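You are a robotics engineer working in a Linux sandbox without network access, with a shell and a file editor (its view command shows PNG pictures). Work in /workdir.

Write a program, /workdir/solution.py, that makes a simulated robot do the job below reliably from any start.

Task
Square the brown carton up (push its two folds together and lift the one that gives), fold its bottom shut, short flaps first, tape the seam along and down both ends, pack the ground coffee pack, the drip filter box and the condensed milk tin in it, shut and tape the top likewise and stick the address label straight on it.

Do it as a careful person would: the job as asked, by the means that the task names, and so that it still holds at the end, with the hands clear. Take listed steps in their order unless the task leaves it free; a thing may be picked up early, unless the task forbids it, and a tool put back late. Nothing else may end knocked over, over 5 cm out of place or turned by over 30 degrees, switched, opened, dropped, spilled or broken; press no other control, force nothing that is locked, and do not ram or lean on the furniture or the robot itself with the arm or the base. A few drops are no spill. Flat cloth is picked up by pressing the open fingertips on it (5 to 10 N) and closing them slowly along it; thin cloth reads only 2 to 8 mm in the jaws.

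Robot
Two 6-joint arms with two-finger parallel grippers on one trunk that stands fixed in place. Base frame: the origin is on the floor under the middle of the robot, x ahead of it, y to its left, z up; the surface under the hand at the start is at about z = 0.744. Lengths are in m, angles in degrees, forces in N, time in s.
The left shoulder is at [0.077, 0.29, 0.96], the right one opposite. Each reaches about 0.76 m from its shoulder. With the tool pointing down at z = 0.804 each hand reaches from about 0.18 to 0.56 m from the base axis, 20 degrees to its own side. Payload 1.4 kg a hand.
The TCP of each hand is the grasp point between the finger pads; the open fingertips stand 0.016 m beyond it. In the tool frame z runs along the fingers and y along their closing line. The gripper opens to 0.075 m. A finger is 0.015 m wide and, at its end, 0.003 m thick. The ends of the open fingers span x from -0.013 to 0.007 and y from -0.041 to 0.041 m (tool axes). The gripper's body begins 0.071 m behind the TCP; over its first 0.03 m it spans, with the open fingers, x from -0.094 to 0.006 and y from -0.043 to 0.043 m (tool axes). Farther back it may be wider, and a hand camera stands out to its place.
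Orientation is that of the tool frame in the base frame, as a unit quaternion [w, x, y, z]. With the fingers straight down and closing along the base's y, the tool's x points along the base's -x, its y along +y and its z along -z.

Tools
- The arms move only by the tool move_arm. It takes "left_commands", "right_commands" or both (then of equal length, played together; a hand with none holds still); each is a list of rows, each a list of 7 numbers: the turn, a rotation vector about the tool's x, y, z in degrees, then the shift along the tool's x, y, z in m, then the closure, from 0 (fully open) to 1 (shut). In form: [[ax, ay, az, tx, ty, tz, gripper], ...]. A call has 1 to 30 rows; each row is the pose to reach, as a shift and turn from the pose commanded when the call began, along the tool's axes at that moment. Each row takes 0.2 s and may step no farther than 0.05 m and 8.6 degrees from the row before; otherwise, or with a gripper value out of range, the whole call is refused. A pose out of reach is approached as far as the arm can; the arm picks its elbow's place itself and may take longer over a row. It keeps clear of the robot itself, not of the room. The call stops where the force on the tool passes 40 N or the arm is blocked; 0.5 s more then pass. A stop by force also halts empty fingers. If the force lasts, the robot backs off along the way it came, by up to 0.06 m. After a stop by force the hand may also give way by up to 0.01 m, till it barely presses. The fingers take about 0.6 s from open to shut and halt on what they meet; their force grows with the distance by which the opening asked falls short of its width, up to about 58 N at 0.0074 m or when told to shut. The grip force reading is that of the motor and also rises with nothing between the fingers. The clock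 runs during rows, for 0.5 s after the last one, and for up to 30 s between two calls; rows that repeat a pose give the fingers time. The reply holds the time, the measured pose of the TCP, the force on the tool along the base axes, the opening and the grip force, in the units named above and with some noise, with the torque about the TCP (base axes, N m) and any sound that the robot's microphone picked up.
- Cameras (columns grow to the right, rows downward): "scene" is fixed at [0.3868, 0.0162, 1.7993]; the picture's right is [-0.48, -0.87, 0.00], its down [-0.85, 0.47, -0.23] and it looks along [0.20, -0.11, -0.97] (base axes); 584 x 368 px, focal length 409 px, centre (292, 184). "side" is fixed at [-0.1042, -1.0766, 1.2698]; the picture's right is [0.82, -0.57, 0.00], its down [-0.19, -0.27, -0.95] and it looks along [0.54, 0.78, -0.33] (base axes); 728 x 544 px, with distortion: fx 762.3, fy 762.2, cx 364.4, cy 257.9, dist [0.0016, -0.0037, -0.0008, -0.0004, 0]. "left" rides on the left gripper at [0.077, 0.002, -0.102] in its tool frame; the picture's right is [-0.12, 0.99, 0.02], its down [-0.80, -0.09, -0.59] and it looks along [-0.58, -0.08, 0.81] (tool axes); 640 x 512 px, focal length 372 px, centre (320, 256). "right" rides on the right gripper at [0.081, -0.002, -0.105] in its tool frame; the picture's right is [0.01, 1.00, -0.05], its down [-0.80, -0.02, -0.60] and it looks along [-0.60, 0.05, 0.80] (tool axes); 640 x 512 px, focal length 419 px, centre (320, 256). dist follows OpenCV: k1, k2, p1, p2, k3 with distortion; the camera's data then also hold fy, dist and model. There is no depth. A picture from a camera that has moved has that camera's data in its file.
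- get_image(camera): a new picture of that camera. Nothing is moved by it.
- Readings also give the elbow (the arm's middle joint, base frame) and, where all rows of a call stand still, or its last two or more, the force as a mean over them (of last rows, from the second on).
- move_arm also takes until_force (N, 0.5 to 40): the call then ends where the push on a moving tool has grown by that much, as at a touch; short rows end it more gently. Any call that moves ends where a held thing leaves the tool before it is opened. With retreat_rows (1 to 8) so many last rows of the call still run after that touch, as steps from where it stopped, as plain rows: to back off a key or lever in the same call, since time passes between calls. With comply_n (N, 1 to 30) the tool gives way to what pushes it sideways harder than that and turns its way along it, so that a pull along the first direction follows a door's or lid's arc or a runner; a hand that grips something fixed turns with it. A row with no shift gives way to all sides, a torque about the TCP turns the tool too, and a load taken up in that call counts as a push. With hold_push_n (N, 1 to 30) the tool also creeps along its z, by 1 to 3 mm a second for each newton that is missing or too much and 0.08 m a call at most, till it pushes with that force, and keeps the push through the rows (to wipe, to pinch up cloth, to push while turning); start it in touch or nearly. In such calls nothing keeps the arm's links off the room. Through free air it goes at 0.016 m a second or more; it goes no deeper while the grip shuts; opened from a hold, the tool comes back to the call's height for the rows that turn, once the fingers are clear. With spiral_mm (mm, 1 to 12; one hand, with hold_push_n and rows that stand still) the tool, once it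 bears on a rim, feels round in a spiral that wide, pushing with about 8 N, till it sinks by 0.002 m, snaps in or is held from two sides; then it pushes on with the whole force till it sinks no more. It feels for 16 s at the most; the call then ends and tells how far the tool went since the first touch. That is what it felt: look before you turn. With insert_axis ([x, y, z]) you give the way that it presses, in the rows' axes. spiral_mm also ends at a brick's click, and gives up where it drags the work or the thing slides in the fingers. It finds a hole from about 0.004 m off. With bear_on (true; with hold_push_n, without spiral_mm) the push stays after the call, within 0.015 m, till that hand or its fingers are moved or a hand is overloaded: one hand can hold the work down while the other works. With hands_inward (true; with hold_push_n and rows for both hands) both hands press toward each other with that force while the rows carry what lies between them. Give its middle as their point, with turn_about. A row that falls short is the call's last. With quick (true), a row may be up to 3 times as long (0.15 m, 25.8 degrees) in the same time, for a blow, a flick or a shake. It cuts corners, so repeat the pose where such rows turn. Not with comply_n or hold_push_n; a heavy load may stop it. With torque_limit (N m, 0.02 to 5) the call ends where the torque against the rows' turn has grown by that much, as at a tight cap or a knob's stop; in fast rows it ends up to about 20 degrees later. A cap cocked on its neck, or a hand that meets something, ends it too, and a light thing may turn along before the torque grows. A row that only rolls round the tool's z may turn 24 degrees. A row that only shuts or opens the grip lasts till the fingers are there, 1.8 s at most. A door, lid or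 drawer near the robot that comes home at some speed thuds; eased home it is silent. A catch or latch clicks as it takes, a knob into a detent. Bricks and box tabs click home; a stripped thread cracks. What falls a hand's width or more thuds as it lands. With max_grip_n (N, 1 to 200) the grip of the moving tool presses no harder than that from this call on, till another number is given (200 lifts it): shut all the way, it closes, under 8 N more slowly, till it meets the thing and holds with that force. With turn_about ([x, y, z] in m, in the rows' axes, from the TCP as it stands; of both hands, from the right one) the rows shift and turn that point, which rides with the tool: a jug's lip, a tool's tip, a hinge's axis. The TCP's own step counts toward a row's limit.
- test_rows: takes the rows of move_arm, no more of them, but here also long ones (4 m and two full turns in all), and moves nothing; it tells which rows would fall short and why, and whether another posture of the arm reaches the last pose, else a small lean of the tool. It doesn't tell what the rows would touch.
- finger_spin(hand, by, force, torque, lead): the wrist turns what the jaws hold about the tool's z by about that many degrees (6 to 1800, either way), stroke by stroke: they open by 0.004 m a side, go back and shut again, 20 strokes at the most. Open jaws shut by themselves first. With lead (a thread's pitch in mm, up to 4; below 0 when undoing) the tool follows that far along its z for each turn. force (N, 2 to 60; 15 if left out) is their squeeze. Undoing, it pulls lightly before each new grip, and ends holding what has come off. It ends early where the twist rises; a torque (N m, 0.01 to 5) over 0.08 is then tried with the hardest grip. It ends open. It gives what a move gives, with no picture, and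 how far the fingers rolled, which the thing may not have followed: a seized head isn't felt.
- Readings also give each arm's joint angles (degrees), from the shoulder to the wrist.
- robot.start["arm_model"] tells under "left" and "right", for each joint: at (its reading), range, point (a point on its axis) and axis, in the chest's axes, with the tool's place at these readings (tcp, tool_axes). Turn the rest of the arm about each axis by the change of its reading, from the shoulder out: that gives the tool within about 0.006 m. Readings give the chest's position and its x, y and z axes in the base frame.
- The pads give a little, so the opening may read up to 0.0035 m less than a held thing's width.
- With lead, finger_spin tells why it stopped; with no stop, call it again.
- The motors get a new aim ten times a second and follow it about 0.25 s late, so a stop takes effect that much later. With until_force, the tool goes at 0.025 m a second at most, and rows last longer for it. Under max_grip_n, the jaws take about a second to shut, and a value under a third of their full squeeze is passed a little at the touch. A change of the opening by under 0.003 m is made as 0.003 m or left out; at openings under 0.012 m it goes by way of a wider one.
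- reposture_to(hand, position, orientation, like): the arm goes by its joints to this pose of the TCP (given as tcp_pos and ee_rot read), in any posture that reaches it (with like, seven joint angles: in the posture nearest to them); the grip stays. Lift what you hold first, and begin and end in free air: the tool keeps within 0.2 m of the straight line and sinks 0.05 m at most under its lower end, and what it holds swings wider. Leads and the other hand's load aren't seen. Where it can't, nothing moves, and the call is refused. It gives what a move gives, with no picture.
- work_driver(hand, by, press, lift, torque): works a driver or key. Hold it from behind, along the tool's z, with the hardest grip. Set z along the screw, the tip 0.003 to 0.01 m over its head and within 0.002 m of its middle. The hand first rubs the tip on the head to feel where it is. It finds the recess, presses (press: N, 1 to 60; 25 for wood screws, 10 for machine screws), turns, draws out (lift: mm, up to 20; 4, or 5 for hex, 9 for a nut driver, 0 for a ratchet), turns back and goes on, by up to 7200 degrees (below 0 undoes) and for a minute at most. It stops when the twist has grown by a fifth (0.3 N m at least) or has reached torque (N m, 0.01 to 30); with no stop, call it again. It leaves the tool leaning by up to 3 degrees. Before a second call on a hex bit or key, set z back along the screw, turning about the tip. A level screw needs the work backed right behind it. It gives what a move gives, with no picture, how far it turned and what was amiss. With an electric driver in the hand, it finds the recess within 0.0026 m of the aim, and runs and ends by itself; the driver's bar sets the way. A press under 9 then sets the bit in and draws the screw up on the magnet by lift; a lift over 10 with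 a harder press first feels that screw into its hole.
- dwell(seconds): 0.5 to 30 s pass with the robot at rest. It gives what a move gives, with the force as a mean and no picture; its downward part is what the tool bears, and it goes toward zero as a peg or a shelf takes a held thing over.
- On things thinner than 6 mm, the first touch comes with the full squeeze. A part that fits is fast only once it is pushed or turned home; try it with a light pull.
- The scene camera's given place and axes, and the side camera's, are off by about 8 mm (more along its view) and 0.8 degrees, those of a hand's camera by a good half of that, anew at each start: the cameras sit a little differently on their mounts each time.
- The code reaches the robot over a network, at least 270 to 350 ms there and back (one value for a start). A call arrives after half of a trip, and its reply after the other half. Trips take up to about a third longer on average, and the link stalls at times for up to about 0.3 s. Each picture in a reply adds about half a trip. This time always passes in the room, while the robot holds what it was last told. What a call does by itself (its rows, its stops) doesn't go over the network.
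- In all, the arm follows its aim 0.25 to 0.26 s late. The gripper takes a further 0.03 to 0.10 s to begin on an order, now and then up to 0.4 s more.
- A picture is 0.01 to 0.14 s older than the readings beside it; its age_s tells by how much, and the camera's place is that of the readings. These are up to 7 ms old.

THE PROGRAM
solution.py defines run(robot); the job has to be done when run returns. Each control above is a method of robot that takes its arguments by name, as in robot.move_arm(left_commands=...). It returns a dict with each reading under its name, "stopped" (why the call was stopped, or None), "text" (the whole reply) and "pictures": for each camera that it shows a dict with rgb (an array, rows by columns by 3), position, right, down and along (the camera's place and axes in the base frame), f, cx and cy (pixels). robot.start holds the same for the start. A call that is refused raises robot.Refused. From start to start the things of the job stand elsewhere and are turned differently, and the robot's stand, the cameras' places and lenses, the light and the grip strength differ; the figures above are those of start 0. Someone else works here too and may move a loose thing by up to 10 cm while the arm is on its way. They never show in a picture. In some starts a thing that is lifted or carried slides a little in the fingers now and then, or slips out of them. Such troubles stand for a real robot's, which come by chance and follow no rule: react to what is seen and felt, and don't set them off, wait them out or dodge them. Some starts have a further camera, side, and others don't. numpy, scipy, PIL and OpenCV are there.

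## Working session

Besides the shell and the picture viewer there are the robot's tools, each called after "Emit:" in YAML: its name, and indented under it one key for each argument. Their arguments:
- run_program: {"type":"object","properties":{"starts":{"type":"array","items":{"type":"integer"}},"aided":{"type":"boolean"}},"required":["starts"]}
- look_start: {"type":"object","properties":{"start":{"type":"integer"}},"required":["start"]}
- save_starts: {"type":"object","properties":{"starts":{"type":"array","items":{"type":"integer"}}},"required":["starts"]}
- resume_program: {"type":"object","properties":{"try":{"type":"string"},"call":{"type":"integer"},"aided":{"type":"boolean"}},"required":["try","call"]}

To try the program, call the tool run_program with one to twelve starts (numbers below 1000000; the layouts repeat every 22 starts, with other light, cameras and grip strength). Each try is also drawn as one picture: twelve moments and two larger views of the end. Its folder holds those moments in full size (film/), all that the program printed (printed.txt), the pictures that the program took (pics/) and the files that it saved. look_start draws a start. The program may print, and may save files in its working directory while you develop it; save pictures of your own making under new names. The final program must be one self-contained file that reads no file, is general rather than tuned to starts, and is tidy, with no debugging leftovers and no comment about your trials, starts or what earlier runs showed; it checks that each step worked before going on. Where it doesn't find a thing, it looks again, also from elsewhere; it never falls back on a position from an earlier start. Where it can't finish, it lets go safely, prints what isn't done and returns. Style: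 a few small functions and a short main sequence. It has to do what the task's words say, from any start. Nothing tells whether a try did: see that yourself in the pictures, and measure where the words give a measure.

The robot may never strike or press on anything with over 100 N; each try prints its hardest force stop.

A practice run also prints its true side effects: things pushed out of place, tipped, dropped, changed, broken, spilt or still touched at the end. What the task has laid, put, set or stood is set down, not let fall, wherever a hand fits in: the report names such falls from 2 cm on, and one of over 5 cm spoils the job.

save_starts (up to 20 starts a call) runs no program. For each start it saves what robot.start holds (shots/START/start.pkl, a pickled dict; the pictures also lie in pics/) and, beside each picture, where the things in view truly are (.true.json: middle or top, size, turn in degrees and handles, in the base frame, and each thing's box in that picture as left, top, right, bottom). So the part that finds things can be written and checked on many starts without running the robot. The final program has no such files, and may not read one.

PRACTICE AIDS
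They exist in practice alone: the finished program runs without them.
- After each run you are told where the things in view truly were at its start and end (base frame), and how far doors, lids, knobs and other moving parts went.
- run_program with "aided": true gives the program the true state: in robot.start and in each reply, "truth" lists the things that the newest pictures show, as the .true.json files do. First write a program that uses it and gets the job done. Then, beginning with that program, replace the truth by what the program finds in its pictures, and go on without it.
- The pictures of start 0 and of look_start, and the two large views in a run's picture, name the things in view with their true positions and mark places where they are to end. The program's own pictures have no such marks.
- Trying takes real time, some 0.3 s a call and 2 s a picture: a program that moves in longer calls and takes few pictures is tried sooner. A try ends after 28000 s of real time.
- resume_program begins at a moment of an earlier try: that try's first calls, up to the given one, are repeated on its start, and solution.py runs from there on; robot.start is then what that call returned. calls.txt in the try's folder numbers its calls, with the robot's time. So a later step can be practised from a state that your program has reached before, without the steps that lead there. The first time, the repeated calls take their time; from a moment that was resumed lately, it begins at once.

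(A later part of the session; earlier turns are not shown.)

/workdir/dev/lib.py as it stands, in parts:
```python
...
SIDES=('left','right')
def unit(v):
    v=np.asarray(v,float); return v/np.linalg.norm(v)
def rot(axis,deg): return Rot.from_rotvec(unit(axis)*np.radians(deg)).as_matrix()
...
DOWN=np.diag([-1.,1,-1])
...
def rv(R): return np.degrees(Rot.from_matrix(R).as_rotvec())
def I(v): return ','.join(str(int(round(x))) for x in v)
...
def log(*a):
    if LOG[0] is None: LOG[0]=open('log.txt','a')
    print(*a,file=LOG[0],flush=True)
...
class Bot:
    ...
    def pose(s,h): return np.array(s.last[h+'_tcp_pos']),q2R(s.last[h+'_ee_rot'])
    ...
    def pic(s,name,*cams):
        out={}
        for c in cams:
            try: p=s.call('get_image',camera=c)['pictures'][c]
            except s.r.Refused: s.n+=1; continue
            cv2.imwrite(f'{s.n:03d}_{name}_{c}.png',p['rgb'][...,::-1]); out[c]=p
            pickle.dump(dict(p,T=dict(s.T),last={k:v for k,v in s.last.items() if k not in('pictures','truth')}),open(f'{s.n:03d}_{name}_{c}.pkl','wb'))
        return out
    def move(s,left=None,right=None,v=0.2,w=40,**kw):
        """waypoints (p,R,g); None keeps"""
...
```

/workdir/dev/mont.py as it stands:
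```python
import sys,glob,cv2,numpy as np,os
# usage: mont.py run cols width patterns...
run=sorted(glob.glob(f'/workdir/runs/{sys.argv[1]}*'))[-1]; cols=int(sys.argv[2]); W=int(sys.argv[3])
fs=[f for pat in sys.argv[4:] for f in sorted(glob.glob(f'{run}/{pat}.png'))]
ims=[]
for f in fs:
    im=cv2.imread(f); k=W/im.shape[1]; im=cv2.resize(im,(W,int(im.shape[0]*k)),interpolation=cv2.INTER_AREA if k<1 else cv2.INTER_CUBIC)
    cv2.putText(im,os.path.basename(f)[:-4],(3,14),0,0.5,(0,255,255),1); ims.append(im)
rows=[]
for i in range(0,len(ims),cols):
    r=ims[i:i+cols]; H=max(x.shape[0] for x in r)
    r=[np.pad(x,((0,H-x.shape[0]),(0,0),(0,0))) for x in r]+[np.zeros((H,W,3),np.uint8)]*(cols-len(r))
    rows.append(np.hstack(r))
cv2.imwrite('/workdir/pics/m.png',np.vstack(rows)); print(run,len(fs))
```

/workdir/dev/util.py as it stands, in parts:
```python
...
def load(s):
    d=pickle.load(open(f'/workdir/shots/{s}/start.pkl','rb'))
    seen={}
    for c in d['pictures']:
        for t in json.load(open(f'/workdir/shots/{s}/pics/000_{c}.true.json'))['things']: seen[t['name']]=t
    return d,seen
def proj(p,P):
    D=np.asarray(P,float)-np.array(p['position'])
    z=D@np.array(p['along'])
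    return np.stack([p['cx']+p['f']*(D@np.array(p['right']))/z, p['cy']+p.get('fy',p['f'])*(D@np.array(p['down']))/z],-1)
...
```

Emit:
run_program:
  starts: [3]
  aided: true

```text
start 3: the program ran to its end; ended at 25 s after 19 calls; force stops 5, the hardest at 45 N; side effects: the hand isn't clear of parcel; picture: runs/007_start3/film.png
truly, at the start (base frame, m): brown carton middle [0.365, -0.091, 0.751], turned -83.0 degrees; ground coffee pack middle [0.311, 0.262, 0.77], turned -73.0 degrees; brown carton inside top [0.32, -0.096, 0.827], turned -83.0 degrees; drip filter box middle [0.309, 0.133, 0.784], turned -24.0 degrees; condensed milk tin middle [0.382, 0.287, 0.777], turned -39.0 degrees; address label middle [0.615, 0.224, 0.824], turned -56.0 degrees; brown carton left bottom flap middle [0.276, -0.066, 0.757], turned to 0.0 degrees (shut 90.0, open 0.0); brown carton front bottom flap middle [0.276, -0.102, 0.751], turned to 0.0 degrees (shut 90.0, open 0.0); brown carton left wall middle [0.36, -0.056, 0.757], turned to 2.0 degrees (shut 90.0, open 0.0); brown carton left top flap middle [0.445, -0.046, 0.757], turned to 0.0 degrees (shut 90.0, open 0.0); brown carton back bottom flap middle [0.295, -0.251, 0.76], turned to 0.0 degrees (shut 90.0, open 0.0); brown carton front top flap middle [0.453, -0.08, 0.751], turned to 0.0 degrees (shut 90.0, open 0.0); brown carton back wall middle [0.383, -0.24, 0.76], turned to 178.0 degrees (shut 90.0, open 0.0); brown carton right bottom flap middle [0.303, -0.285, 0.753], turned to -0.0 degrees (shut 90.0, open 0.0); brown carton right wall middle [0.387, -0.275, 0.753], turned to 2.0 degrees (shut 90.0, open 0.0); brown carton back top flap middle [0.471, -0.229, 0.76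], turned to 0.0 degrees (shut 90.0, open 0.0)
truly, at the end (base frame, m): brown carton middle [0.358, -0.052, 0.751], turned -84.0 degrees; ground coffee pack middle [0.311, 0.262, 0.77], turned -73.0 degrees; brown carton inside top [0.314, -0.057, 0.827], turned -84.0 degrees; drip filter box middle [0.309, 0.133, 0.784], turned -24.0 degrees; condensed milk tin middle [0.382, 0.287, 0.777], turned -39.0 degrees; address label middle [0.615, 0.224, 0.824], turned -56.0 degrees; brown carton left wall middle [0.354, -0.017, 0.757], turned to 2.0 degrees (shut 90.0, open 0.0); brown carton right wall middle [0.377, -0.236, 0.753], turned to 2.0 degrees (shut 90.0, open 0.0); brown carton left top flap middle [0.439, -0.008, 0.757], turned to 0.0 degrees (shut 90.0, open 0.0); brown carton back wall middle [0.374, -0.201, 0.76], turned to 178.0 degrees (shut 90.0, open 0.0); brown carton right top flap middle [0.462, -0.227, 0.753], turned to -0.0 degrees (shut 90.0, open 0.0); brown carton left bottom flap middle [0.27, -0.026, 0.757], turned to 0.0 degrees (shut 90.0, open 0.0); brown carton right bottom flap middle [0.293, -0.245, 0.753], turned to -0.1 degrees (shut 90.0, open 0.0); brown carton front top flap middle [0.446, -0.043, 0.751], turned to 0.0 degrees (shut 90.0, open 0.0); brown carton back top flap middle [0.462, -0.192, 0.76], turned to 0.1 degrees (shut 90.0, open 0.0); brown carton front bottom flap middle [0.27, -0.061, 0.751], turned to -0.0 degrees (shut 90.0, open 0.0)
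truly, parts that move: brown carton left bottom flap turns from 90 (shut) to 0 (open) degrees: 0 at the start, 0 to 0 on the way, 0 at the end; brown carton front bottom flap turns from 90 (shut) to 0 (open) degrees: 0 at the start, 0 to 0 on the way, -0 at the end; brown carton left wall turns from 90 (shut) to 0 (open) degrees: 2 at the start, 2 to 2 on the way, 2 at the end; brown carton left top flap turns from 90 (shut) to 0 (open) degrees: 0 at the start, 0 to 0 on the way, 0 at the end; brown carton back bottom flap turns from 90 (shut) to 0 (open) degrees: 0 at the start, 0 to 0.1 on the way, 0.1 at the end; brown carton front top flap turns from 90 (shut) to 0 (open) degrees: 0 at the start, 0 to 0 on the way, 0 at the end; brown carton back wall turns from 90 (shut) to 0 (open) degrees: 178 at the start, 178 to 178 on the way, 178 at the end; brown carton right bottom flap turns from 90 (shut) to 0 (open) degrees: -0 at the start, -0.1 to -0 on the way, -0.1 at the end
```

```bash
cd /workdir && python3 dev/mont.py 0 3 480 '*_b_*' '*_c_*' && cat $(ls -d runs/* | tail -1)/log.txt | cut -c1-130
```

```text
/workdir/runs/007_start3 6
#2 l p=347,42,824 dp=-2,1,-1 dr=0,0,-1 F=-3,3,1 g=0 q=35,34,98,42,83,41
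#2 r p=402,-374,827 dp=3,-2,2 dr=-1,0,0 F=-4,1,1 g=0 q=-14,36,93,54,81,-21
#3 l p=348,41,775 dp=-1,0,2 dr=0,0,-1 F=0,0,1 g=0 q=35,40,101,33,83,41
#3 r p=402,-371,777 dp=3,0,4 dr=-1,0,0 F=-1,0,2 g=0 q=-13,42,96,45,81,-21
#4 l p=349,40,768 dp=0,0,4 dr=0,0,-1 F=0,1,6 g=0 q=35,40,101,32,83,41
#4 r p=404,-372,768 dp=4,-1,4 dr=-1,0,0 F=0,1,2 g=0 q=-14,43,96,44,81,-21
#5 l p=349,40,767 dp=0,0,7 dr=0,0,-1 F=0,3,14 g=0 q=34,41,101,31,82,41
#5 r p=404,-372,764 dp=5,0,5 dr=0,0,0 F=-1,1,2 g=0 q=-14,44,96,43,81,-21
MARK down 5
#6 l p=349,36,766 dp=-3,22,3 dr=5,0,-2 F=1,10,13 g=0 q=36,43,97,36,85,41
#6 r p=404,-365,764 dp=8,-20,1 dr=-5,-1,2 F=3,-8,5 g=0 q=-11,42,98,42,84,-21
0.01 carton 365,-91,751 yaw -83 tilt 0 | lw=2.0 rw=2.0
#7 l p=349,35,765 dp=-5,34,3 dr=9,0,-2 F=5,14,21 g=0 q=36,43,97,35,86,42
#7 r p=401,-338,764 dp=7,-6,2 dr=-2,-1,1 F=1,-1,1 g=0 q=-10,42,99,42,77,-19
0.025 carton 363,-77,751 yaw -83 tilt 0 | lw=2.0 rw=2.0
#8 l p=349,33,764 dp=-7,47,2 dr=12,0,-2 F=7,17,28 g=0 q=37,43,97,35,86,42
#8 r p=399,-321,765 dp=6,-4,3 dr=-1,-1,1 F=-1,0,2 g=0 q=-9,42,100,42,74,-18
0.04 carton 361,-60,751 yaw -83 tilt 0 | lw=2.0 rw=2.0
#9 l p=349,36,767 dp=-9,64,5 dr=16,1,-2 F=0,3,7 g=0 q=37,43,96,37,87,42
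#9 r p=398,-317,764 dp=7,-14,2 dr=-4,-2,1 F=0,-1,0 g=0 q=-9,43,100,42,74,-18
    stopped in row 2 (left hand): the force on the tool passed its limit at 42 N (the readings are from after the stop); the comma
0.055 carton 360,-56,751 yaw -83 tilt 0 | lw=2.0 rw=2.0
MARK pushed 12
#13 l p=348,36,766 dp=-9,64,5 dr=16,1,-2 F=1,4,8 g=0 q=37,43,96,37,87,42
#13 r p=397,-313,764 dp=6,-10,-5 dr=-3,-1,1 F=0,-1,0 g=0 q=-9,42,100,42,73,-18
    stopped in row 7 (left hand): the force on the tool passed its limit at 42 N (the readings are from after the stop); the comma
0.005 carton 359,-51,751 yaw -83 tilt 0 | lw=2.0 rw=2.0
#14 l p=348,37,766 dp=-9,64,4 dr=16,1,-2 F=1,3,12 g=0 q=37,43,96,37,87,42
#14 r p=397,-314,772 dp=6,-10,-7 dr=-3,-2,1 F=0,-2,0 g=0 q=-9,41,100,43,73,-18
    stopped in row 7 (left hand): the force on the tool passed its limit at 43 N (the readings are from after the stop); the comma
0.015 carton 359,-52,752 yaw -84 tilt 1 | lw=2.0 rw=2.0
#15 l p=348,36,766 dp=-10,64,4 dr=16,1,-2 F=0,3,13 g=0 q=37,43,96,37,87,42
#15 r p=394,-314,787 dp=3,-10,-7 dr=-3,-1,1 F=-2,-1,0 g=0 q=-9,39,100,46,73,-18
    stopped in row 7 (left hand): the force on the tool passed its limit at 43 N (the readings are from after the stop); the comma
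0.03 carton 358,-52,751 yaw -84 tilt 0 | lw=2.0 rw=2.0
#16 l p=348,36,765 dp=-10,64,3 dr=16,1,-2 F=0,4,14 g=0 q=37,43,96,37,87,42
#16 r p=393,-306,808 dp=2,-2,-5 dr=-1,-1,1 F=0,0,2 g=0 q=-8,37,98,50,71,-17
    stopped in row 7 (left hand): the force on the tool passed its limit at 45 N (the readings are from after the stop); the comma
0.05 carton 358,-52,751 yaw -84 tilt 0 | lw=2.0 rw=2.0
```

View /workdir/pics/m.png

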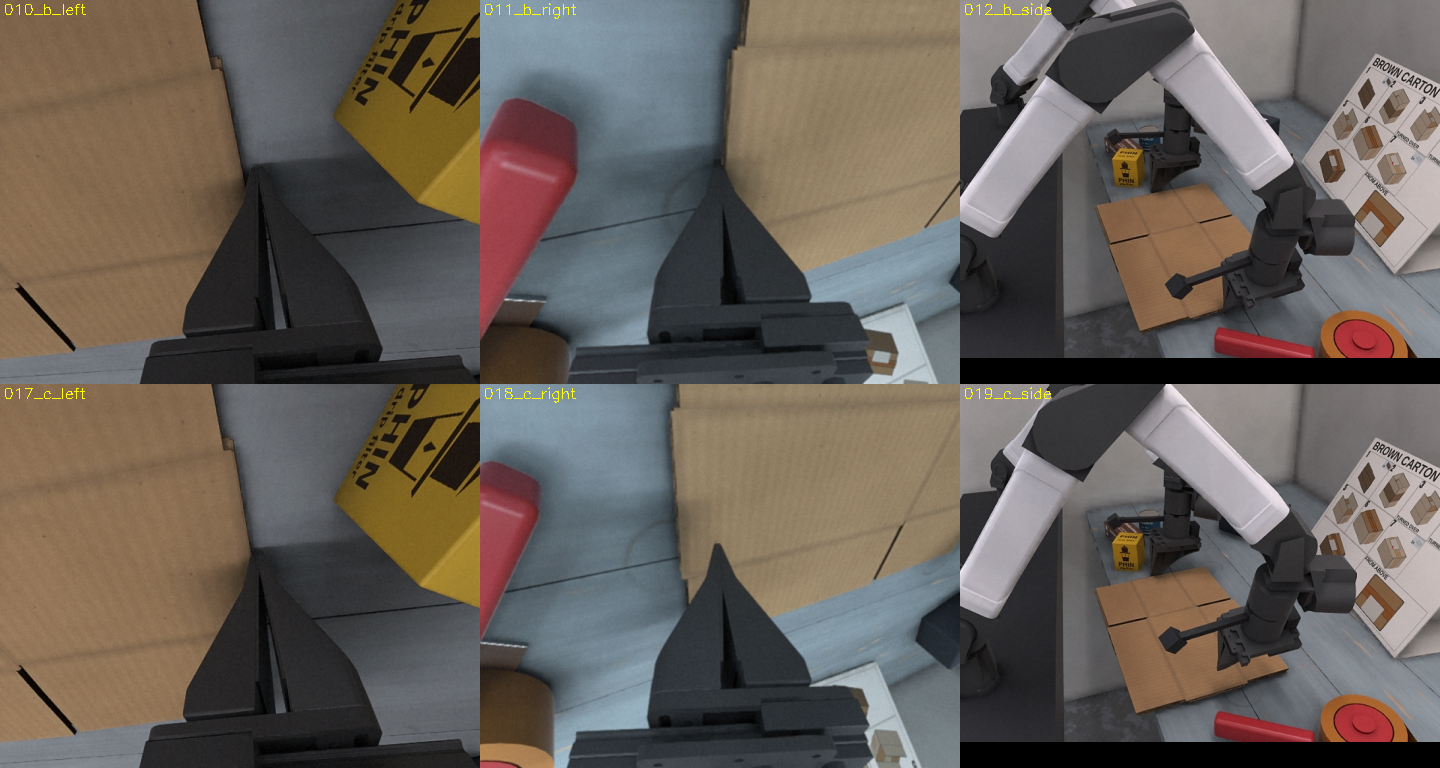

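```bash
cd /workdir
cat >> dev/lib.py <<'EOF'

SIGN={'left':-1,'right':1}
LO=np.array([-148,-88,2,-88,2,-118.]); HI=np.array([173,118,175,88,178,118.])
def Ry(a): c,s=np.cos(a),np.sin(a); return np.array([[c,0,s],[0,1,0],[-s,0,c]])
def Rz(a): c,s=np.cos(a),np.sin(a); return np.array([[c,-s,0],[s,c,0],[0,0,1]])
def Rx(a): c,s=np.cos(a),np.sin(a); return np.array([[1,0,0],[0,c,-s],[0,s,c]])
def fk(h,q,full=False):
    s=SIGN[h]; a=np.radians(q)
    R=Rz(s*a[0]); p0=np.array([0.06,-0.3*s,0.96]); p1=p0+R[:,0]*0.02; y=R[:,1]
    R=R@Ry(a[1]); p2=p1+R[:,2]*0.264
    R=R@Ry(a[2]-np.pi/2); p3=p2+R@[0.245,0,0.06]
    R=R@Ry(a[3]); p4=p3+R[:,0]*0.074; a5=-s*R[:,2]
    R=R@Rz(-s*(a[4]-np.pi/2))@Rx(s*a[5])@Ry(np.pi/2); p=p4+R@[0.044,0,0.1663]
    if full: return p,R,np.array([p0,p1,p2,p3,p4,p4]),np.array([s*Z,y,y,y,a5,s*R[:,2]])
    return p,R
def ik(h,p,R):
    s=SIGN[h]; W=p-R@[0.044,0,0.1663]-[0.06,-0.3*s,0.96]
    a1=np.arctan2(W[1],W[0]); M=Rz(-a1)@R@Ry(-np.pi/2)
    ph=np.arctan2(-M[2,0],M[0,0]); a5=np.arcsin(np.clip(M[1,0],-1,1)); a6=np.arctan2(-M[1,2],M[1,1])
    r=np.hypot(W[0],W[1])-0.02-0.074*np.cos(ph); z=W[2]+0.074*np.sin(ph)
    L=np.hypot(0.245,0.06); c=(r*r+z*z-0.264**2-L*L)/(2*0.264*L)
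    e=np.arccos(np.clip(c,-1,1))-max(c-1,0)
    a2=np.arctan2(r,z)-np.arctan2(L*np.sin(e),0.264+L*np.cos(e)); a3=e+np.arctan2(0.06,0.245)
    return np.degrees([s*a1,a2,a3,ph+np.pi/2-a2-a3,np.pi/2-s*a5,s*a6])
def margin(q): return min((q-LO).min(),(HI-q).min(),q[2]-18)
def jpath(h,q0,q1,g=None):
    n=int(np.abs(q1-q0).max()/4)+1
    while True:
        P=[fk(h,q0+(q1-q0)*k/n) for k in range(n+1)]
        if all(np.linalg.norm(a[0]-b[0])<0.038 and np.linalg.norm(rv(a[1].T@b[1]))<7.8 for a,b in zip(P,P[1:])): return [(*x,g) for x in P[1:]]
        n+=1
EOF
cat > solution.py <<'EOF'
import sys
sys.path.insert(0,'/workdir/dev')
from lib import *
PARK=np.array([-25,-10,100,70,90,0.])
def run(robot):
    b=Bot(robot)
    c=b.T['brown carton inside']; yaw=c['yaw']; C=np.array(c['top'])+rot(Z,yaw)@[0.075,0.045,-0.078]
    def goq(**qs): b.move(**{h:jpath(h,ik(h,*b.cmd[h]),q,1) for h,q in qs.items()})
    goq(left=PARK,right=PARK)
    b.pic('cal','scene')
    rng=np.random.default_rng(0)
    for h in SIDES:
        qs=[]
        while len(qs)<14:
            R=rot(Z,rng.uniform(-100,100))@rot(Y,rng.uniform(-30,60))@rot(X,rng.uniform(-50,50))@DOWN
            p=C-R@unit([-0.45,0,0.89])*rng.uniform(0.32,0.45)-R@[0.08,0,-0.103]
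            q=ik(h,p,R)
            if margin(q)>8 and p[2]>C[2]+0.14 and 0.25<p[0]<0.5 and -0.4<p[1]<0.15 and R[2,2]<-0.5 and (p+R@[0.09,0,-0.11])[0]>0.2 and 0.25<(p+R@[-0.05,0,-0.2])[0]<0.5: qs.append(q)
        cur=PARK
        while qs:
            cur=qs.pop(int(np.argmin([np.abs(q-cur).max() for q in qs])))
            goq(**{h:cur}); b.pic('cal',h); log('fk',np.round(ik(h,*b.pose(h))-b.q(h),2))
        goq(**{h:PARK})
EOF
```

```text
(no output)
```

Emit:
run_program:
  starts: [3,18,9]
  aided: true

```text
start 3: the program ran to its end; ended at 97 s after 60 calls; force stops 0; side effects: none; picture: runs/008_start3/film.png
truly, at the start (base frame, m): brown carton middle [0.365, -0.091, 0.751], turned -83.0 degrees; ground coffee pack middle [0.311, 0.262, 0.77], turned -73.0 degrees; brown carton inside top [0.32, -0.096, 0.827], turned -83.0 degrees; drip filter box middle [0.309, 0.133, 0.784], turned -24.0 degrees; condensed milk tin middle [0.382, 0.287, 0.777], turned -39.0 degrees; address label middle [0.615, 0.224, 0.824], turned -56.0 degrees; brown carton left bottom flap middle [0.276, -0.066, 0.757], turned to 0.0 degrees (shut 90.0, open 0.0); brown carton front bottom flap middle [0.276, -0.102, 0.751], turned to 0.0 degrees (shut 90.0, open 0.0); brown carton left wall middle [0.36, -0.056, 0.757], turned to 2.0 degrees (shut 90.0, open 0.0); brown carton left top flap middle [0.445, -0.046, 0.757], turned to 0.0 degrees (shut 90.0, open 0.0); brown carton back bottom flap middle [0.295, -0.251, 0.76], turned to 0.0 degrees (shut 90.0, open 0.0); brown carton front top flap middle [0.453, -0.08, 0.751], turned to 0.0 degrees (shut 90.0, open 0.0); brown carton back wall middle [0.383, -0.24, 0.76], turned to 178.0 degrees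 (shut 90.0, open 0.0); brown carton right bottom flap middle [0.303, -0.285, 0.753], turned to -0.0 degrees (shut 90.0, open 0.0); brown carton right wall middle [0.387, -0.275, 0.753], turned to 2.0 degrees (shut 90.0, open 0.0); brown carton back top flap middle [0.471, -0.229, 0.76], turned to 0.0 degrees (shut 90.0, open 0.0)
truly, at the end (base frame, m): brown carton middle [0.365, -0.091, 0.751], turned -83.0 degrees; ground coffee pack middle [0.311, 0.262, 0.77], turned -73.0 degrees; brown carton inside top [0.32, -0.096, 0.827], turned -83.0 degrees; drip filter box middle [0.309, 0.133, 0.784], turned -24.0 degrees; condensed milk tin middle [0.382, 0.287, 0.777], turned -39.0 degrees; address label middle [0.615, 0.224, 0.824], turned -56.0 degrees; brown carton right bottom flap middle [0.303, -0.285, 0.753], turned to -0.0 degrees (shut 90.0, open 0.0); brown carton back bottom flap middle [0.295, -0.251, 0.76], turned to 0.0 degrees (shut 90.0, open 0.0); brown carton right wall middle [0.387, -0.275, 0.753], turned to 2.0 degrees (shut 90.0, open 0.0); brown carton back wall middle [0.383, -0.24, 0.76], turned to 178.0 degrees (shut 90.0, open 0.0); red tape gun middle [0.5, -0.447, 0.778], turned -33.0 degrees; brown carton right top flap middle [0.471, -0.264, 0.753], turned to -0.0 degrees (shut 90.0, open 0.0); brown carton back top flap middle [0.471, -0.229, 0.76], turned to 0.0 degrees (shut 90.0, open 0.0); brown carton front bottom flap middle [0.276, -0.102, 0.751], turned to 0.0 degrees (shut 90.0, open 0.0); label feeder middle [0.636, 0.239, 0.786], turned -56.0 degrees; brown carton left bottom flap middle [0.276, -0.066, 0.757], turned to 0.0 degrees (shut 90.0, open 0.0)
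truly, parts that move: brown carton left bottom flap turns from 90 (shut) to 0 (open) degrees: 0 at the start, 0 to 0 on the way, 0 at the end; brown carton front bottom flap turns from 90 (shut) to 0 (open) degrees: 0 at the start, 0 to 0 on the way, 0 at the end; brown carton left wall turns from 90 (shut) to 0 (open) degrees: 2 at the start, 2 to 2 on the way, 2 at the end; brown carton left top flap turns from 90 (shut) to 0 (open) degrees: 0 at the start, 0 to 0 on the way, 0 at the end; brown carton back bottom flap turns from 90 (shut) to 0 (open) degrees: 0 at the start, 0 to 0 on the way, 0 at the end; brown carton front top flap turns from 90 (shut) to 0 (open) degrees: 0 at the start, 0 to 0 on the way, 0 at the end; brown carton back wall turns from 90 (shut) to 0 (open) degrees: 178 at the start, 178 to 178 on the way, 178 at the end; brown carton right bottom flap turns from 90 (shut) to 0 (open) degrees: -0 at the start, -0 to -0 on the way, -0 at the end

start 18: the program ran to its end; ended at 110 s after 62 calls; force stops 0; side effects: none; picture: runs/008_start18/film.png
truly, at the start (base frame, m): brown carton middle [0.459, -0.114, 0.733], turned -81.0 degrees; ground coffee pack middle [0.484, 0.262, 0.752], turned 146.0 degrees; brown carton inside top [0.415, -0.121, 0.809], turned -81.0 degrees; drip filter box middle [0.456, 0.131, 0.763], turned -86.0 degrees; condensed milk tin middle [0.604, 0.228, 0.758], turned -127.0 degrees; address label middle [0.674, 0.119, 0.806], turned -95.0 degrees; brown carton left bottom flap middle [0.37, -0.092, 0.739], turned to 0.0 degrees (shut 90.0, open 0.0); brown carton front bottom flap middle [0.371, -0.128, 0.733], turned to 0.0 degrees (shut 90.0, open 0.0); brown carton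 left wall middle [0.454, -0.079, 0.739], turned to 2.0 degrees (shut 90.0, open 0.0); brown carton back bottom flap middle [0.394, -0.276, 0.742], turned to 0.0 degrees (shut 90.0, open 0.0); brown carton right bottom flap middle [0.403, -0.31, 0.735], turned to -0.0 degrees (shut 90.0, open 0.0); brown carton back wall middle [0.482, -0.262, 0.742], turned to 178.0 degrees (shut 90.0, open 0.0); brown carton left top flap middle [0.538, -0.067, 0.739], turned to 0.0 degrees (shut 90.0, open 0.0); brown carton front top flap middle [0.547, -0.101, 0.733], turned to 0.0 degrees (shut 90.0, open 0.0); brown carton right wall middle [0.487, -0.297, 0.735], turned to 2.0 degrees (shut 90.0, open 0.0); brown carton back top flap middle [0.569, -0.249, 0.742], turned to 0.0 degrees (shut 90.0, open 0.0)
truly, at the end (base frame, m): brown carton middle [0.459, -0.114, 0.733], turned -81.0 degrees; ground coffee pack middle [0.484, 0.262, 0.752], turned 146.0 degrees; brown carton inside top [0.415, -0.121, 0.809], turned -81.0 degrees; drip filter box middle [0.456, 0.131, 0.763], turned -86.0 degrees; condensed milk tin middle [0.604, 0.228, 0.758], turned -127.0 degrees; address label middle [0.674, 0.119, 0.806], turned -95.0 degrees; brown carton right bottom flap middle [0.403, -0.31, 0.735], turned to -0.0 degrees (shut 90.0, open 0.0); brown carton back bottom flap middle [0.394, -0.276, 0.742], turned to 0.0 degrees (shut 90.0, open 0.0); red tape gun middle [0.5, -0.519, 0.76], turned 40.0 degrees; brown carton right wall middle [0.487, -0.297, 0.735], turned to 2.0 degrees (shut 90.0, open 0.0); brown carton back wall middle [0.482, -0.262, 0.742], turned to 178.0 degrees (shut 90.0, open 0.0); brown carton front bottom flap middle [0.371, -0.128, 0.733], turned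 to 0.0 degrees (shut 90.0, open 0.0); brown carton right top flap middle [0.571, -0.284, 0.735], turned to -0.0 degrees (shut 90.0, open 0.0); brown carton back top flap middle [0.569, -0.249, 0.742], turned to 0.0 degrees (shut 90.0, open 0.0); brown carton left bottom flap middle [0.37, -0.092, 0.739], turned to 0.0 degrees (shut 90.0, open 0.0)
truly, parts that move: brown carton left bottom flap turns from 90 (shut) to 0 (open) degrees: 0 at the start, 0 to 0 on the way, 0 at the end; brown carton front bottom flap turns from 90 (shut) to 0 (open) degrees: 0 at the start, 0 to 0 on the way, 0 at the end; brown carton left wall turns from 90 (shut) to 0 (open) degrees: 2 at the start, 2 to 2 on the way, 2 at the end; brown carton back bottom flap turns from 90 (shut) to 0 (open) degrees: 0 at the start, 0 to 0 on the way, 0 at the end; brown carton right bottom flap turns from 90 (shut) to 0 (open) degrees: -0 at the start, -0 to -0 on the way, -0 at the end; brown carton back wall turns from 90 (shut) to 0 (open) degrees: 178 at the start, 178 to 178 on the way, 178 at the end; brown carton left top flap turns from 90 (shut) to 0 (open) degrees: 0 at the start, 0 to 0 on the way, 0 at the end; brown carton front top flap turns from 90 (shut) to 0 (open) degrees: 0 at the start, 0 to 0 on the way, 0 at the end

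start 9: the program ran to its end; ended at 109 s after 61 calls; force stops 0; side effects: none; picture: runs/008_start9/film.png
truly, at the start (base frame, m): brown carton middle [0.434, -0.158, 0.737], turned -31.0 degrees; ground coffee pack middle [0.395, 0.114, 0.755], turned 49.0 degrees; brown carton inside top [0.411, -0.196, 0.814], turned -31.0 degrees; drip filter box middle [0.522, 0.237, 0.768], turned -166.0 degrees; condensed milk tin middle [0.648, 0.287, 0.766], turned 24.0 degrees; address label middle [0.629, 0.093, 0.811], turned -80.0 degrees; brown carton left bottom flap middle [0.361, -0.213, 0.744], turned to 0.0 degrees (shut 90.0, open 0.0); brown carton left wall middle [0.404, -0.14, 0.744], turned to 2.0 degrees (shut 90.0, open 0.0); brown carton front bottom flap middle [0.389, -0.234, 0.737], turned to 0.0 degrees (shut 90.0, open 0.0); brown carton left top flap middle [0.447, -0.067, 0.744], turned to 0.0 degrees (shut 90.0, open 0.0); brown carton front top flap middle [0.479, -0.081, 0.737], turned to 0.0 degrees (shut 90.0, open 0.0); brown carton back bottom flap middle [0.518, -0.311, 0.747], turned to 0.0 degrees (shut 90.0, open 0.0); brown carton back wall middle [0.563, -0.234, 0.747], turned to 178.0 degrees (shut 90.0, open 0.0); brown carton right bottom flap middle [0.55, -0.325, 0.74], turned to -0.0 degrees (shut 90.0, open 0.0); brown carton back top flap middle [0.608, -0.158, 0.747], turned to 0.0 degrees (shut 90.0, open 0.0); label feeder middle [0.654, 0.098, 0.773], turned -80.0 degrees
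truly, at the end (base frame, m): brown carton middle [0.434, -0.158, 0.737], turned -31.0 degrees; ground coffee pack middle [0.395, 0.114, 0.755], turned 49.0 degrees; brown carton inside top [0.411, -0.196, 0.814], turned -31.0 degrees; drip filter box middle [0.522, 0.237, 0.768], turned -166.0 degrees; condensed milk tin middle [0.648, 0.287, 0.766], turned 24.0 degrees; address label middle [0.629, 0.093, 0.811], turned -80.0 degrees; red tape gun middle [0.475, -0.449, 0.765], turned -50.0 degrees; brown carton left bottom flap middle [0.361, -0.213, 0.744], turned to 0.0 degrees (shut 90.0, open 0.0); brown carton front bottom flap middle [0.389, -0.234, 0.737], turned to 0.0 degrees (shut 90.0, open 0.0); brown carton back bottom flap middle [0.518, -0.311, 0.747], turned to 0.0 degrees (shut 90.0, open 0.0); brown carton right bottom flap middle [0.55, -0.325, 0.74], turned to -0.0 degrees (shut 90.0, open 0.0); brown carton left wall middle [0.404, -0.14, 0.744], turned to 2.0 degrees (shut 90.0, open 0.0); brown carton back wall middle [0.563, -0.234, 0.747], turned to 178.0 degrees (shut 90.0, open 0.0)
truly, parts that move: brown carton left bottom flap turns from 90 (shut) to 0 (open) degrees: 0 at the start, 0 to 0 on the way, 0 at the end; brown carton left wall turns from 90 (shut) to 0 (open) degrees: 2 at the start, 2 to 2 on the way, 2 at the end; brown carton front bottom flap turns from 90 (shut) to 0 (open) degrees: 0 at the start, 0 to 0 on the way, 0 at the end; brown carton left top flap turns from 90 (shut) to 0 (open) degrees: 0 at the start, 0 to 0 on the way, 0 at the end; brown carton front top flap turns from 90 (shut) to 0 (open) degrees: 0 at the start, 0 to 0 on the way, 0 at the end; brown carton back bottom flap turns from 90 (shut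) to 0 (open) degrees: 0 at the start, 0 to 0 on the way, 0 at the end; brown carton back wall turns from 90 (shut) to 0 (open) degrees: 178 at the start, 178 to 178 on the way, 178 at the end; brown carton right bottom flap turns from 90 (shut) to 0 (open) degrees: -0 at the start, -0 to -0 on the way, -0 at the end
```

```bash
cd /workdir; python3 dev/mont.py 008 7 230 '*_cal_left' '*_cal_right' && head -12 runs/008*/log.txt | cut -c1-130
```

```text
/workdir/runs/008_start9 28
==> runs/008_start18/log.txt <==
#1 l p=296,404,1034 dp=0,-6,-5 dr=-1,1,-1 F=8,-8,2 g=0 q=-24,-9,100,70,89,0
#1 r p=298,-408,1036 dp=3,2,-4 dr=1,1,0 F=2,-1,1 g=0 q=-25,-9,100,70,90,1
    None ['the left forearm leant on something, up to 21 N']
#3 l p=394,15,892 dp=-2,4,-3 dr=1,0,-1 F=-5,2,0 g=0 q=26,34,88,40,51,8
    None ['the left forearm leant on something, up to 19 N']
fk [-0.02  0.13 -0.18  0.09 -0.04 -0.02]
#5 l p=362,-56,956 dp=-4,-3,-1 dr=-2,0,-2 F=0,1,-2 g=0 q=39,35,70,57,68,33
fk [-0.03 -0.01  0.16 -0.09 -0.07 -0.01]
#7 l p=368,-97,1002 dp=0,-1,5 dr=-2,-1,-2 F=-5,4,-3 g=0 q=41,43,46,72,69,60
fk [-0.04  0.1  -0.21  0.11 -0.13 -0.07]
#9 l p=327,-185,885 dp=-7,1,5 dr=0,1,-1 F=-3,5,0 g=0 q=62,59,38,66,106,70
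fk [ 0.01  0.02 -0.15  0.1   0.02  0.01]

==> runs/008_start3/log.txt <==
#1 l p=299,408,1036 dp=4,-2,-3 dr=-1,0,0 F=2,1,2 g=0 q=-25,-9,100,70,89,0
#1 r p=295,-408,1039 dp=0,1,0 dr=0,0,-1 F=2,-1,3 g=0 q=-25,-10,100,70,90,1
#3 l p=373,84,905 dp=-2,0,1 dr=1,0,0 F=-4,0,0 g=0 q=22,30,88,60,50,-40
fk [-0.01 -0.    0.06 -0.03 -0.03  0.08]
#5 l p=325,-3,890 dp=-8,2,-2 dr=0,1,-2 F=3,-2,1 g=0 q=47,16,109,28,78,-34
fk [-0.02  0.09 -0.01  0.04 -0.01  0.05]
#7 l p=326,-29,909 dp=1,-4,4 dr=-1,-1,-2 F=-3,3,0 g=0 q=51,22,96,39,83,-25
fk [ 0.   -0.02 -0.03  0.    0.06 -0.05]
#9 l p=308,15,948 dp=-3,-2,-1 dr=-1,1,0 F=2,-2,1 g=0 q=53,8,106,41,90,-38
fk [-0.03  0.06 -0.09  0.09  0.01 -0.05]
#11 l p=299,36,912 dp=0,1,-1 dr=1,-1,-1 F=-2,0,0 g=0 q=30,13,115,32,53,12
fk [-0.07 -0.05  0.1  -0.02  0.01  0.06]

==> runs/008_start9/log.txt <==
#1 l p=299,403,1034 dp=3,-7,-5 dr=-1,1,-1 F=-1,0,-1 g=0 q=-24,-9,100,70,89,1
#1 r p=296,-411,1034 dp=1,-1,-5 dr=1,0,0 F=0,0,1 g=0 q=-26,-10,101,69,89,0
    stopped in row 15 (left hand): the arm was blocked; the commanded pose is now the measured one ['the left forearm leant on som
#3 l p=426,8,894 dp=3,5,-6 dr=1,0,1 F=-5,2,-1 g=0 q=25,41,76,46,52,8
fk [ 0.01  0.    0.06  0.02  0.04 -0.  ]
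#5 l p=398,-62,963 dp=6,-1,1 dr=-1,0,-1 F=-5,4,-2 g=0 q=37,44,52,65,68,32
fk [-0.06  0.08 -0.2   0.12 -0.02  0.  ]
#7 l p=320,-75,901 dp=-2,1,-5 dr=1,2,1 F=3,-4,0 g=0 q=57,27,91,36,100,23
fk [-0.01 -0.02  0.06 -0.14 -0.02 -0.08]
#9 l p=339,-96,891 dp=3,-3,0 dr=-1,1,1 F=-3,5,-1 g=0 q=60,36,80,38,109,10
fk [ 0.02 -0.08 -0.01  0.06 -0.03 -0.02]
#11 l p=358,-112,922 dp=3,-2,-2 dr=-2,0,1 F=-3,6,-1 g=0 q=64,54,43,67,117,-13
```

View /workdir/pics/m.png

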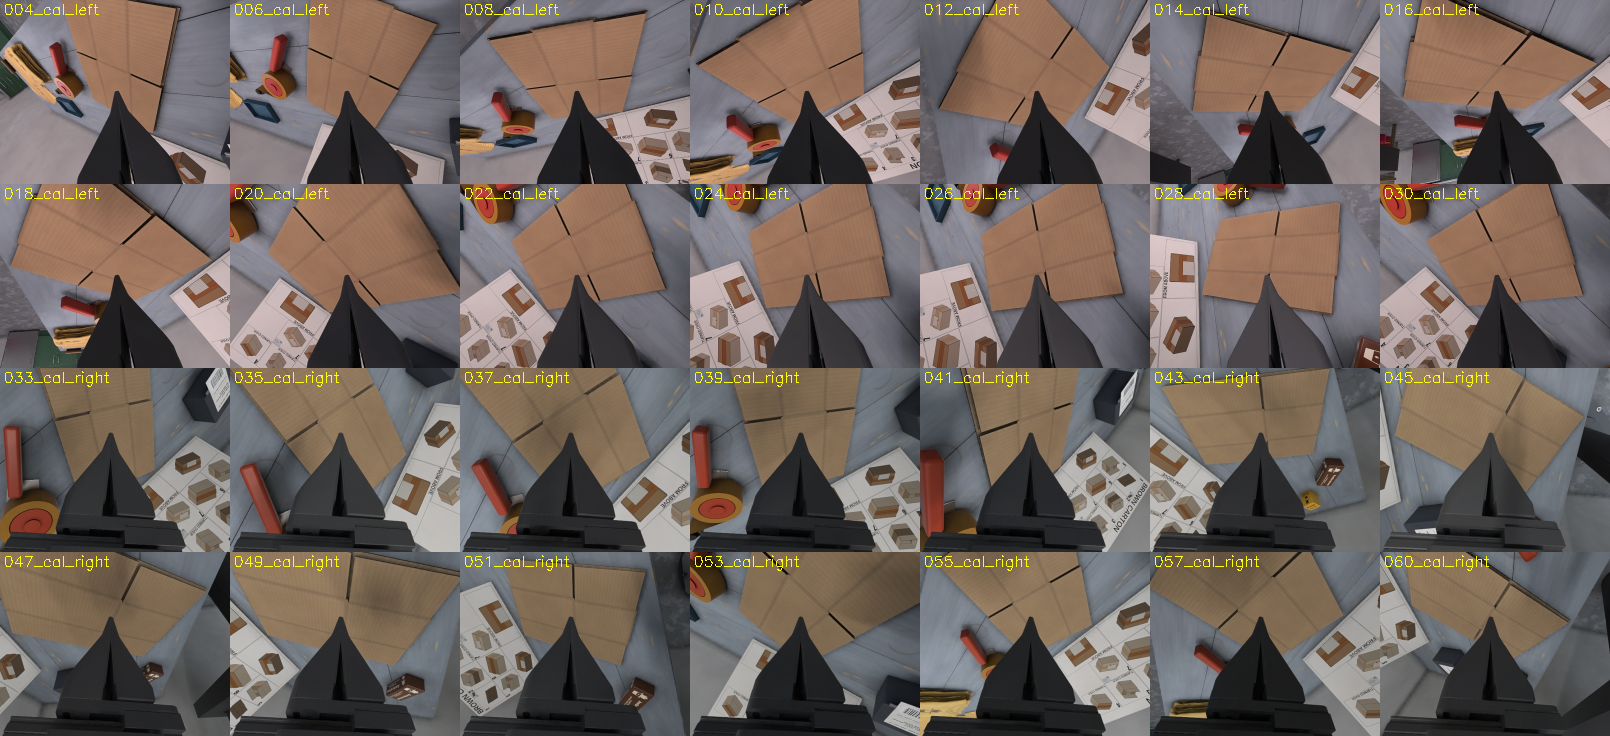

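```bash
cd /workdir
cat > dev/cal1.py <<'EOF'
import sys,glob; sys.path.insert(0,'/workdir/dev')
from util import *
from lib import *
from scipy.optimize import least_squares
from scipy.ndimage import map_coordinates
SH0=np.array([-0.107,-0.111,0.258,0.262,0.123,0.1265,0.0365,0.043])
def outline(sh):
    xa,xaw,xb,xbw,ys,yl,s0,s1=sh; P=[];N=[]
    zt=lambda x:np.interp(x,[-0.11,0.04],[0.0075,0.0127])
    def seg(a,b,n,k):
        for t in np.linspace(0.08,0.92,k):
            p=np.array(a)*(1-t)+np.array(b)*t; P.append([*p,zt(p[0])]); N.append([*n,0])
    for s in(1,-1):
        seg((xa,s*ys),(s0,s*ys),(0,s),14); seg((s1,s*yl),(xb,s*yl),(0,s),20)
        seg((xa,s*.05),(xa,s*ys),(-1,0),8); seg((xb,s*.053),(xb,s*yl),(1,0),8)
    seg((xaw,-.045),(xaw,.045),(-1,0),8); seg((xbw,-.048),(xbw,.048),(1,0),8)
    for s in(1,-1):
        seg((s0,s*.056),(s0,s*ys),(1,0),6); seg((s1,s*.056),(s1,s*ys),(-1,0),6)
    return np.array(P),np.array(N)
def campose(p): return np.array(p['position']),Rot.from_matrix(np.stack([p['right'],p['down'],p['along']],1)).as_matrix()
def pr(p,c,R,P):
    D=(P-c)@R; return D[:,:2]/D[:,2:]*p['f']+[p['cx'],p['cy']]
def edges(p,F,c,R,P,N,rng,occ):
    uv=pr(p,c,R,P); t=pr(p,c,R,P+np.cross(N,Z)*1e-3)-uv; n0=pr(p,c,R,P+N*1e-3)-uv
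    n=np.c_[t[:,1],-t[:,0]]; n/=np.linalg.norm(n,axis=1)[:,None]; n*=np.sign((n*n0).sum(1))[:,None]
    s=np.arange(-rng,rng+.1,.5); Q=uv[:,None]+n[:,None]*s[:,None]
    V=map_coordinates(F,[Q[...,1],Q[...,0]],order=1,cval=np.nan)
    G=np.nan_to_num(V[:,:-2]-V[:,2:]); k=G.argmax(1); i=np.arange(len(k)); ok=(k>0)&(k<G.shape[1]-1); k=np.clip(k,1,G.shape[1]-2)
    a,b,cc=G[i,k-1],G[i,k],G[i,k+1]; d=s[k+1]+.5*.5*(a-cc)/np.minimum(a-2*b+cc,-1e-6)
    ok&=(b>4)&(a>0)&(cc>0)
    return uv+n*d[:,None],n,ok
def delta(c,R,x): return c+x[:3],Rot.from_rotvec(x[3:]).as_matrix()@R
if __name__=='__main__':
  data=[]
  for s in (3,18,9):
    d,T=load(s); zt=T['brown carton']['foot_top_z'][0]
    a=np.array(T['brown carton back wall']['pivot'])-T['brown carton left wall']['centre']; Rc=Rz(np.arctan2(a[1],a[0])); O=np.array([*T['brown carton']['centre'][:2],zt])
    P,N=outline(SH0); P=P@Rc.T+O; N=N@Rc.T
    for h in SIDES:
        pics=[pickle.load(open(f,'rb')) for f in sorted(glob.glob(f'/workdir/runs/008_start{s}/*_cal_{h}.pkl'))]
        Fs=[cv2.GaussianBlur(p['rgb'][...,0].astype(np.float32)-p['rgb'][...,2],(0,0),1) for p in pics]
        occ=(np.abs(np.array(Fs)-np.median(Fs,0)).max(0)<9); occ=cv2.dilate(cv2.morphologyEx(occ.astype(np.uint8),cv2.MORPH_OPEN,np.ones((5,5))),np.ones((15,15)))>0
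        for p,F in zip(pics,Fs):
            F[occ]=np.nan
            c0,R0=campose(p); x=np.zeros(6)
            for rng in (60,40,25,12,6,4,3):
                q,n,ok=edges(p,F,*delta(c0,R0,x),P,N,rng,occ)
                if rng>6: ok[-24:]=False
                f=lambda x:np.r_[((pr(p,*delta(c0,R0,x),P[ok])-q[ok])*n[ok]).sum(1),x/np.repeat([.02,.07],3)*rng/6]
                r=least_squares(f,x,loss='cauchy',f_scale=rng/5); x=r.x
            data.append(dict(s=s,h=h,p={k:v for k,v in p.items() if k!='rgb'},x=x,q=q,n=n,ok=ok,O=O,Rc=Rc))
            if len(data)%5==0: print(s,h,I(x[:3]*1000),np.round(np.degrees(x[3:]),1),ok.sum(),np.round(np.median(np.abs(r.fun)),2))
  pickle.dump(data,open('/workdir/dev/cal.pkl','wb'))
EOF
python3 dev/cal1.py
```

```text
3 left 23,6,0 [3.6 8.1 0.8] 102 0.24
3 left 25,3,-7 [3.7 8.5 1.1] 108 0.18
3 right 8,-1,3 [ 0.8  0.8 -2.2] 72 0.15
3 right 4,4,0 [ 0.7  0.4 -2.8] 95 0.26
3 right -7,5,0 [ 0.   0.3 -2.9] 94 0.29
18 left 10,-5,-8 [1.3 2.1 2.8] 97 0.19
18 left 27,4,-12 [0.7 4.4 1.7] 69 0.27
18 left 1,-3,-10 [0.3 2.3 2.6] 74 0.15
18 right 10,-8,-2 [1.3 2.5 1.1] 91 0.23
18 right 10,-3,-6 [1.9 2.3 1.5] 88 0.27
18 right 14,-8,0 [-1.1  3.3  0.4] 88 0.22
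9 left 9,2,-9 [-0.6  4.2  0.6] 94 0.13
9 left 15,12,-4 [-1.   4.1 -0.5] 87 0.18
9 left 15,17,-7 [-1.6  4.1 -0.7] 96 0.34
9 right -3,26,-4 [-0.3  3.8 -3.3] 28 0.11
9 right 14,-3,3 [-3.1  2.5 -1.1] 97 0.16
```

```bash
cd /workdir && cat > dev/cal2.py <<'EOF'
from cal1 import *
data=[d for d in pickle.load(open('/workdir/dev/cal.pkl','rb')) if d['ok'].sum()>55]
def res(d,c,R,P):
    ok=d['ok']; return ((pr(d['p'],c,R,P[ok]@d['Rc'].T+d['O'])-d['q'][ok])*d['n'][ok]).sum(1)
# shape by alternation
sh=SH0.copy()
for it in range(12):
    P,_=outline(sh)
    for d in data:
        c0,R0=campose(d['p']); d['x']=least_squares(lambda x:res(d,*delta(c0,R0,x),P),d['x'],loss='cauchy',f_scale=.5,max_nfev=5).x; d['cR']=delta(c0,R0,d['x'])
    r=least_squares(lambda s:np.r_[np.concatenate([res(d,*d['cR'],P) for P in [outline(s)[0]] for d in data]),(s[[1,3]]-SH0[[1,3]])*1e5],sh,loss='soft_l1',f_scale=.5,max_nfev=3); sh=r.x
print(sh,np.median(np.abs(r.fun)))
P,_=outline(sh)
def torques(h,q):
    p,R,pts,ax=fk(h,q,True)
    ms=[(1,1.47,(pts[1]+pts[2])/2),(2,0.98,(pts[2]+pts[3])/2),(3,0.47,pts[4]-SIGN[h]*ax[4]*0.05),(4,0.40,pts[4]+R[:,2]*.035),(5,0.5,pts[4]+R[:,2]*.09)]
    return np.array([sum(m*ax[j]@np.cross(c-pts[j],-9.81*Z) for k,m,c in ms if k>=j) for j in range(6)])
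out={}
for s in (3,18,9):
  st,_=load(s)
  for h in SIDES:
    D=[d for d in data if d['s']==s and d['h']==h]
    M=[(q2R(d['p']['last'][h+'_ee_rot']),np.array(d['p']['last'][h+'_tcp_pos']),*campose(d['p'])) for d in D]
    R0=q2R(st[h+'_ee_rot']); c,Rc=campose(st[h]); mp=R0.T@(c-st[h+'_tcp_pos']); mR=R0.T@Rc
    for d in D:
        c,R=campose(d['p']); Rt=R@mR.T; d['qq']=ik(h,c-Rt@mp,Rt); d['tau']=torques(h,d['qq'])
        c,R=d['cR']; Rt=R@mR.T; d['dq']=ik(h,c-Rt@mp,Rt)-d['qq']
    out[s,h]=(D,mp,mR)
pickle.dump((out,sh),open('/workdir/dev/cal2.pkl','wb'))
for k in [(3,'left'),(18,'right')]:
    for d in out[k][0]: print(I(d['qq']),np.round(d['tau'][1:5],2),np.round(d['dq'],1))
EOF
cd dev && time python3 cal2.py
```

```text
[-0.1071 -0.111   0.2581  0.262   0.1232  0.1267  0.0374  0.0429] 0.18438961424720718Traceback (most recent call last):
  File "/workdir/dev/cal2.py", line 24, in <module>
    R0=q2R(st[h+'_ee_rot']); c,Rc=campose(st[h]); mp=R0.T@(c-st[h+'_tcp_pos']); mR=R0.T@Rc
                                          ~~^^^
KeyError: 'left'

real	0m2.729s
user	0m4.348s
sys	0m0.056s
```

```bash
cd /workdir/dev && sed -i "s/campose(st\[h\])/campose(st['pictures'][h])/" cal2.py && python3 cal2.py
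```

```text
[-0.1071 -0.111   0.2581  0.262   0.1232  0.1267  0.0374  0.0429] 0.18438961424720718
47,16,109,28,79,-34 [7.39 5.21 0.92 0.1 ] [-3.8  6.6 -5.5  7.9 -1.9 -2.1]
51,22,96,39,83,-24 [8.25 5.3  0.83 0.07] [-4.2  6.5 -5.9  8.1 -1.8 -2.5]
53,8,105,41,90,-38 [ 6.52  5.42  0.88 -0.  ] [-4.9  6.1 -3.5  5.8 -2.5 -2.9]
30,13,115,32,52,13 [6.73 4.94 0.73 0.33] [-3.1  9.1 -8.9 10.2 -1.3 -2.5]
40,26,75,66,62,50 [8.63 5.17 0.58 0.27] [-4.1  8.7 -9.1 10.9 -1.4 -3.5]
35,32,75,62,55,55 [9.33 5.09 0.5  0.33] [-2.4  7.7 -8.5 11.1 -0.8 -2.2]
31,38,71,64,49,55 [9.9  5.   0.41 0.38] [-1.5  6.8 -7.8 10.6 -0.7 -1.2]
24,51,71,58,33,65 [10.84  4.59  0.22  0.49] [-0.4  5.4 -7.1 10.5 -0.3  0.1]
29,34,87,47,43,63 [9.39 4.89 0.5  0.42] [-2.   7.3 -8.2 11.2 -0.8 -1.3]
35,5,127,13,52,90 [5.75 5.11 1.03 0.29] [-5.   9.9 -7.6  9.8 -3.2 -4.1]
32,21,126,-5,47,98 [7.25 4.37 1.05 0.31] [-3.7  8.3 -9.3 12.9 -2.5 -3.4]
25,41,64,67,41,102 [10.29  5.01  0.41  0.43] [-0.7  4.8 -4.6  9.2 -0.7 -0.6]
35,42,71,59,53,23 [10.29  4.97  0.43  0.34] [-1.6  6.8 -8.6 10.9 -0.5 -0.4]
-14,23,93,69,55,27 [7.74 4.57 0.09 0.33] [-0.5  3.6 -3.6  2.1 -1.8 -1.7]
-20,26,103,58,46,41 [7.7  4.23 0.06 0.4 ] [ 0.1  3.6 -3.5  2.  -1.9 -1.4]
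1,26,91,60,68,69 [8.29 4.83 0.33 0.22] [-1.2  3.8 -4.   3.3 -1.5 -2.4]
4,9,107,53,72,45 [6.25 5.   0.51 0.17] [-1.2  3.5 -2.9  2.1 -1.4 -2.3]
-21,8,136,25,45,19 [5.12 3.98 0.49 0.4 ] [ 0.6  3.8 -3.   0.6 -1.7 -0.3]
-33,27,100,77,44,-4 [ 7.52  3.9  -0.34  0.38] [ 0.1  1.7 -0.5 -1.1 -3.5 -0.3]
7,36,73,74,79,-4 [9.44 4.71 0.13 0.12] [-0.7  3.7 -4.8  3.2 -1.6 -2. ]
6,11,89,74,85,-39 [6.55 4.96 0.37 0.05] [-0.6  2.7 -1.9  1.4 -2.2 -2. ]
29,29,79,73,108,-48 [ 8.69  4.8   0.2  -0.18] [-0.4  3.7 -3.4  2.3 -1.  -1.1]
1,20,97,56,77,-70 [7.66 4.87 0.4  0.13] [-0.1  2.5 -2.   1.6 -1.8 -0.9]
13,1,129,28,89,-44 [5.04 4.96 0.81 0.01] [-1.   3.6 -2.7  1.6 -2.2 -2.4]
-7,-16,134,36,75,-83 [3.16 5.34 0.88 0.14] [ 0.7  3.1 -1.  -0.2 -1.7 -0.6]
38,37,79,70,114,45 [ 9.35  4.57  0.07 -0.24] [-2.2  3.1 -3.6  2.3 -0.9 -3.2]
26,14,101,53,97,106 [ 7.01  5.09  0.57 -0.07] [-1.8  3.5 -2.9  2.8 -1.1 -3. ]
```

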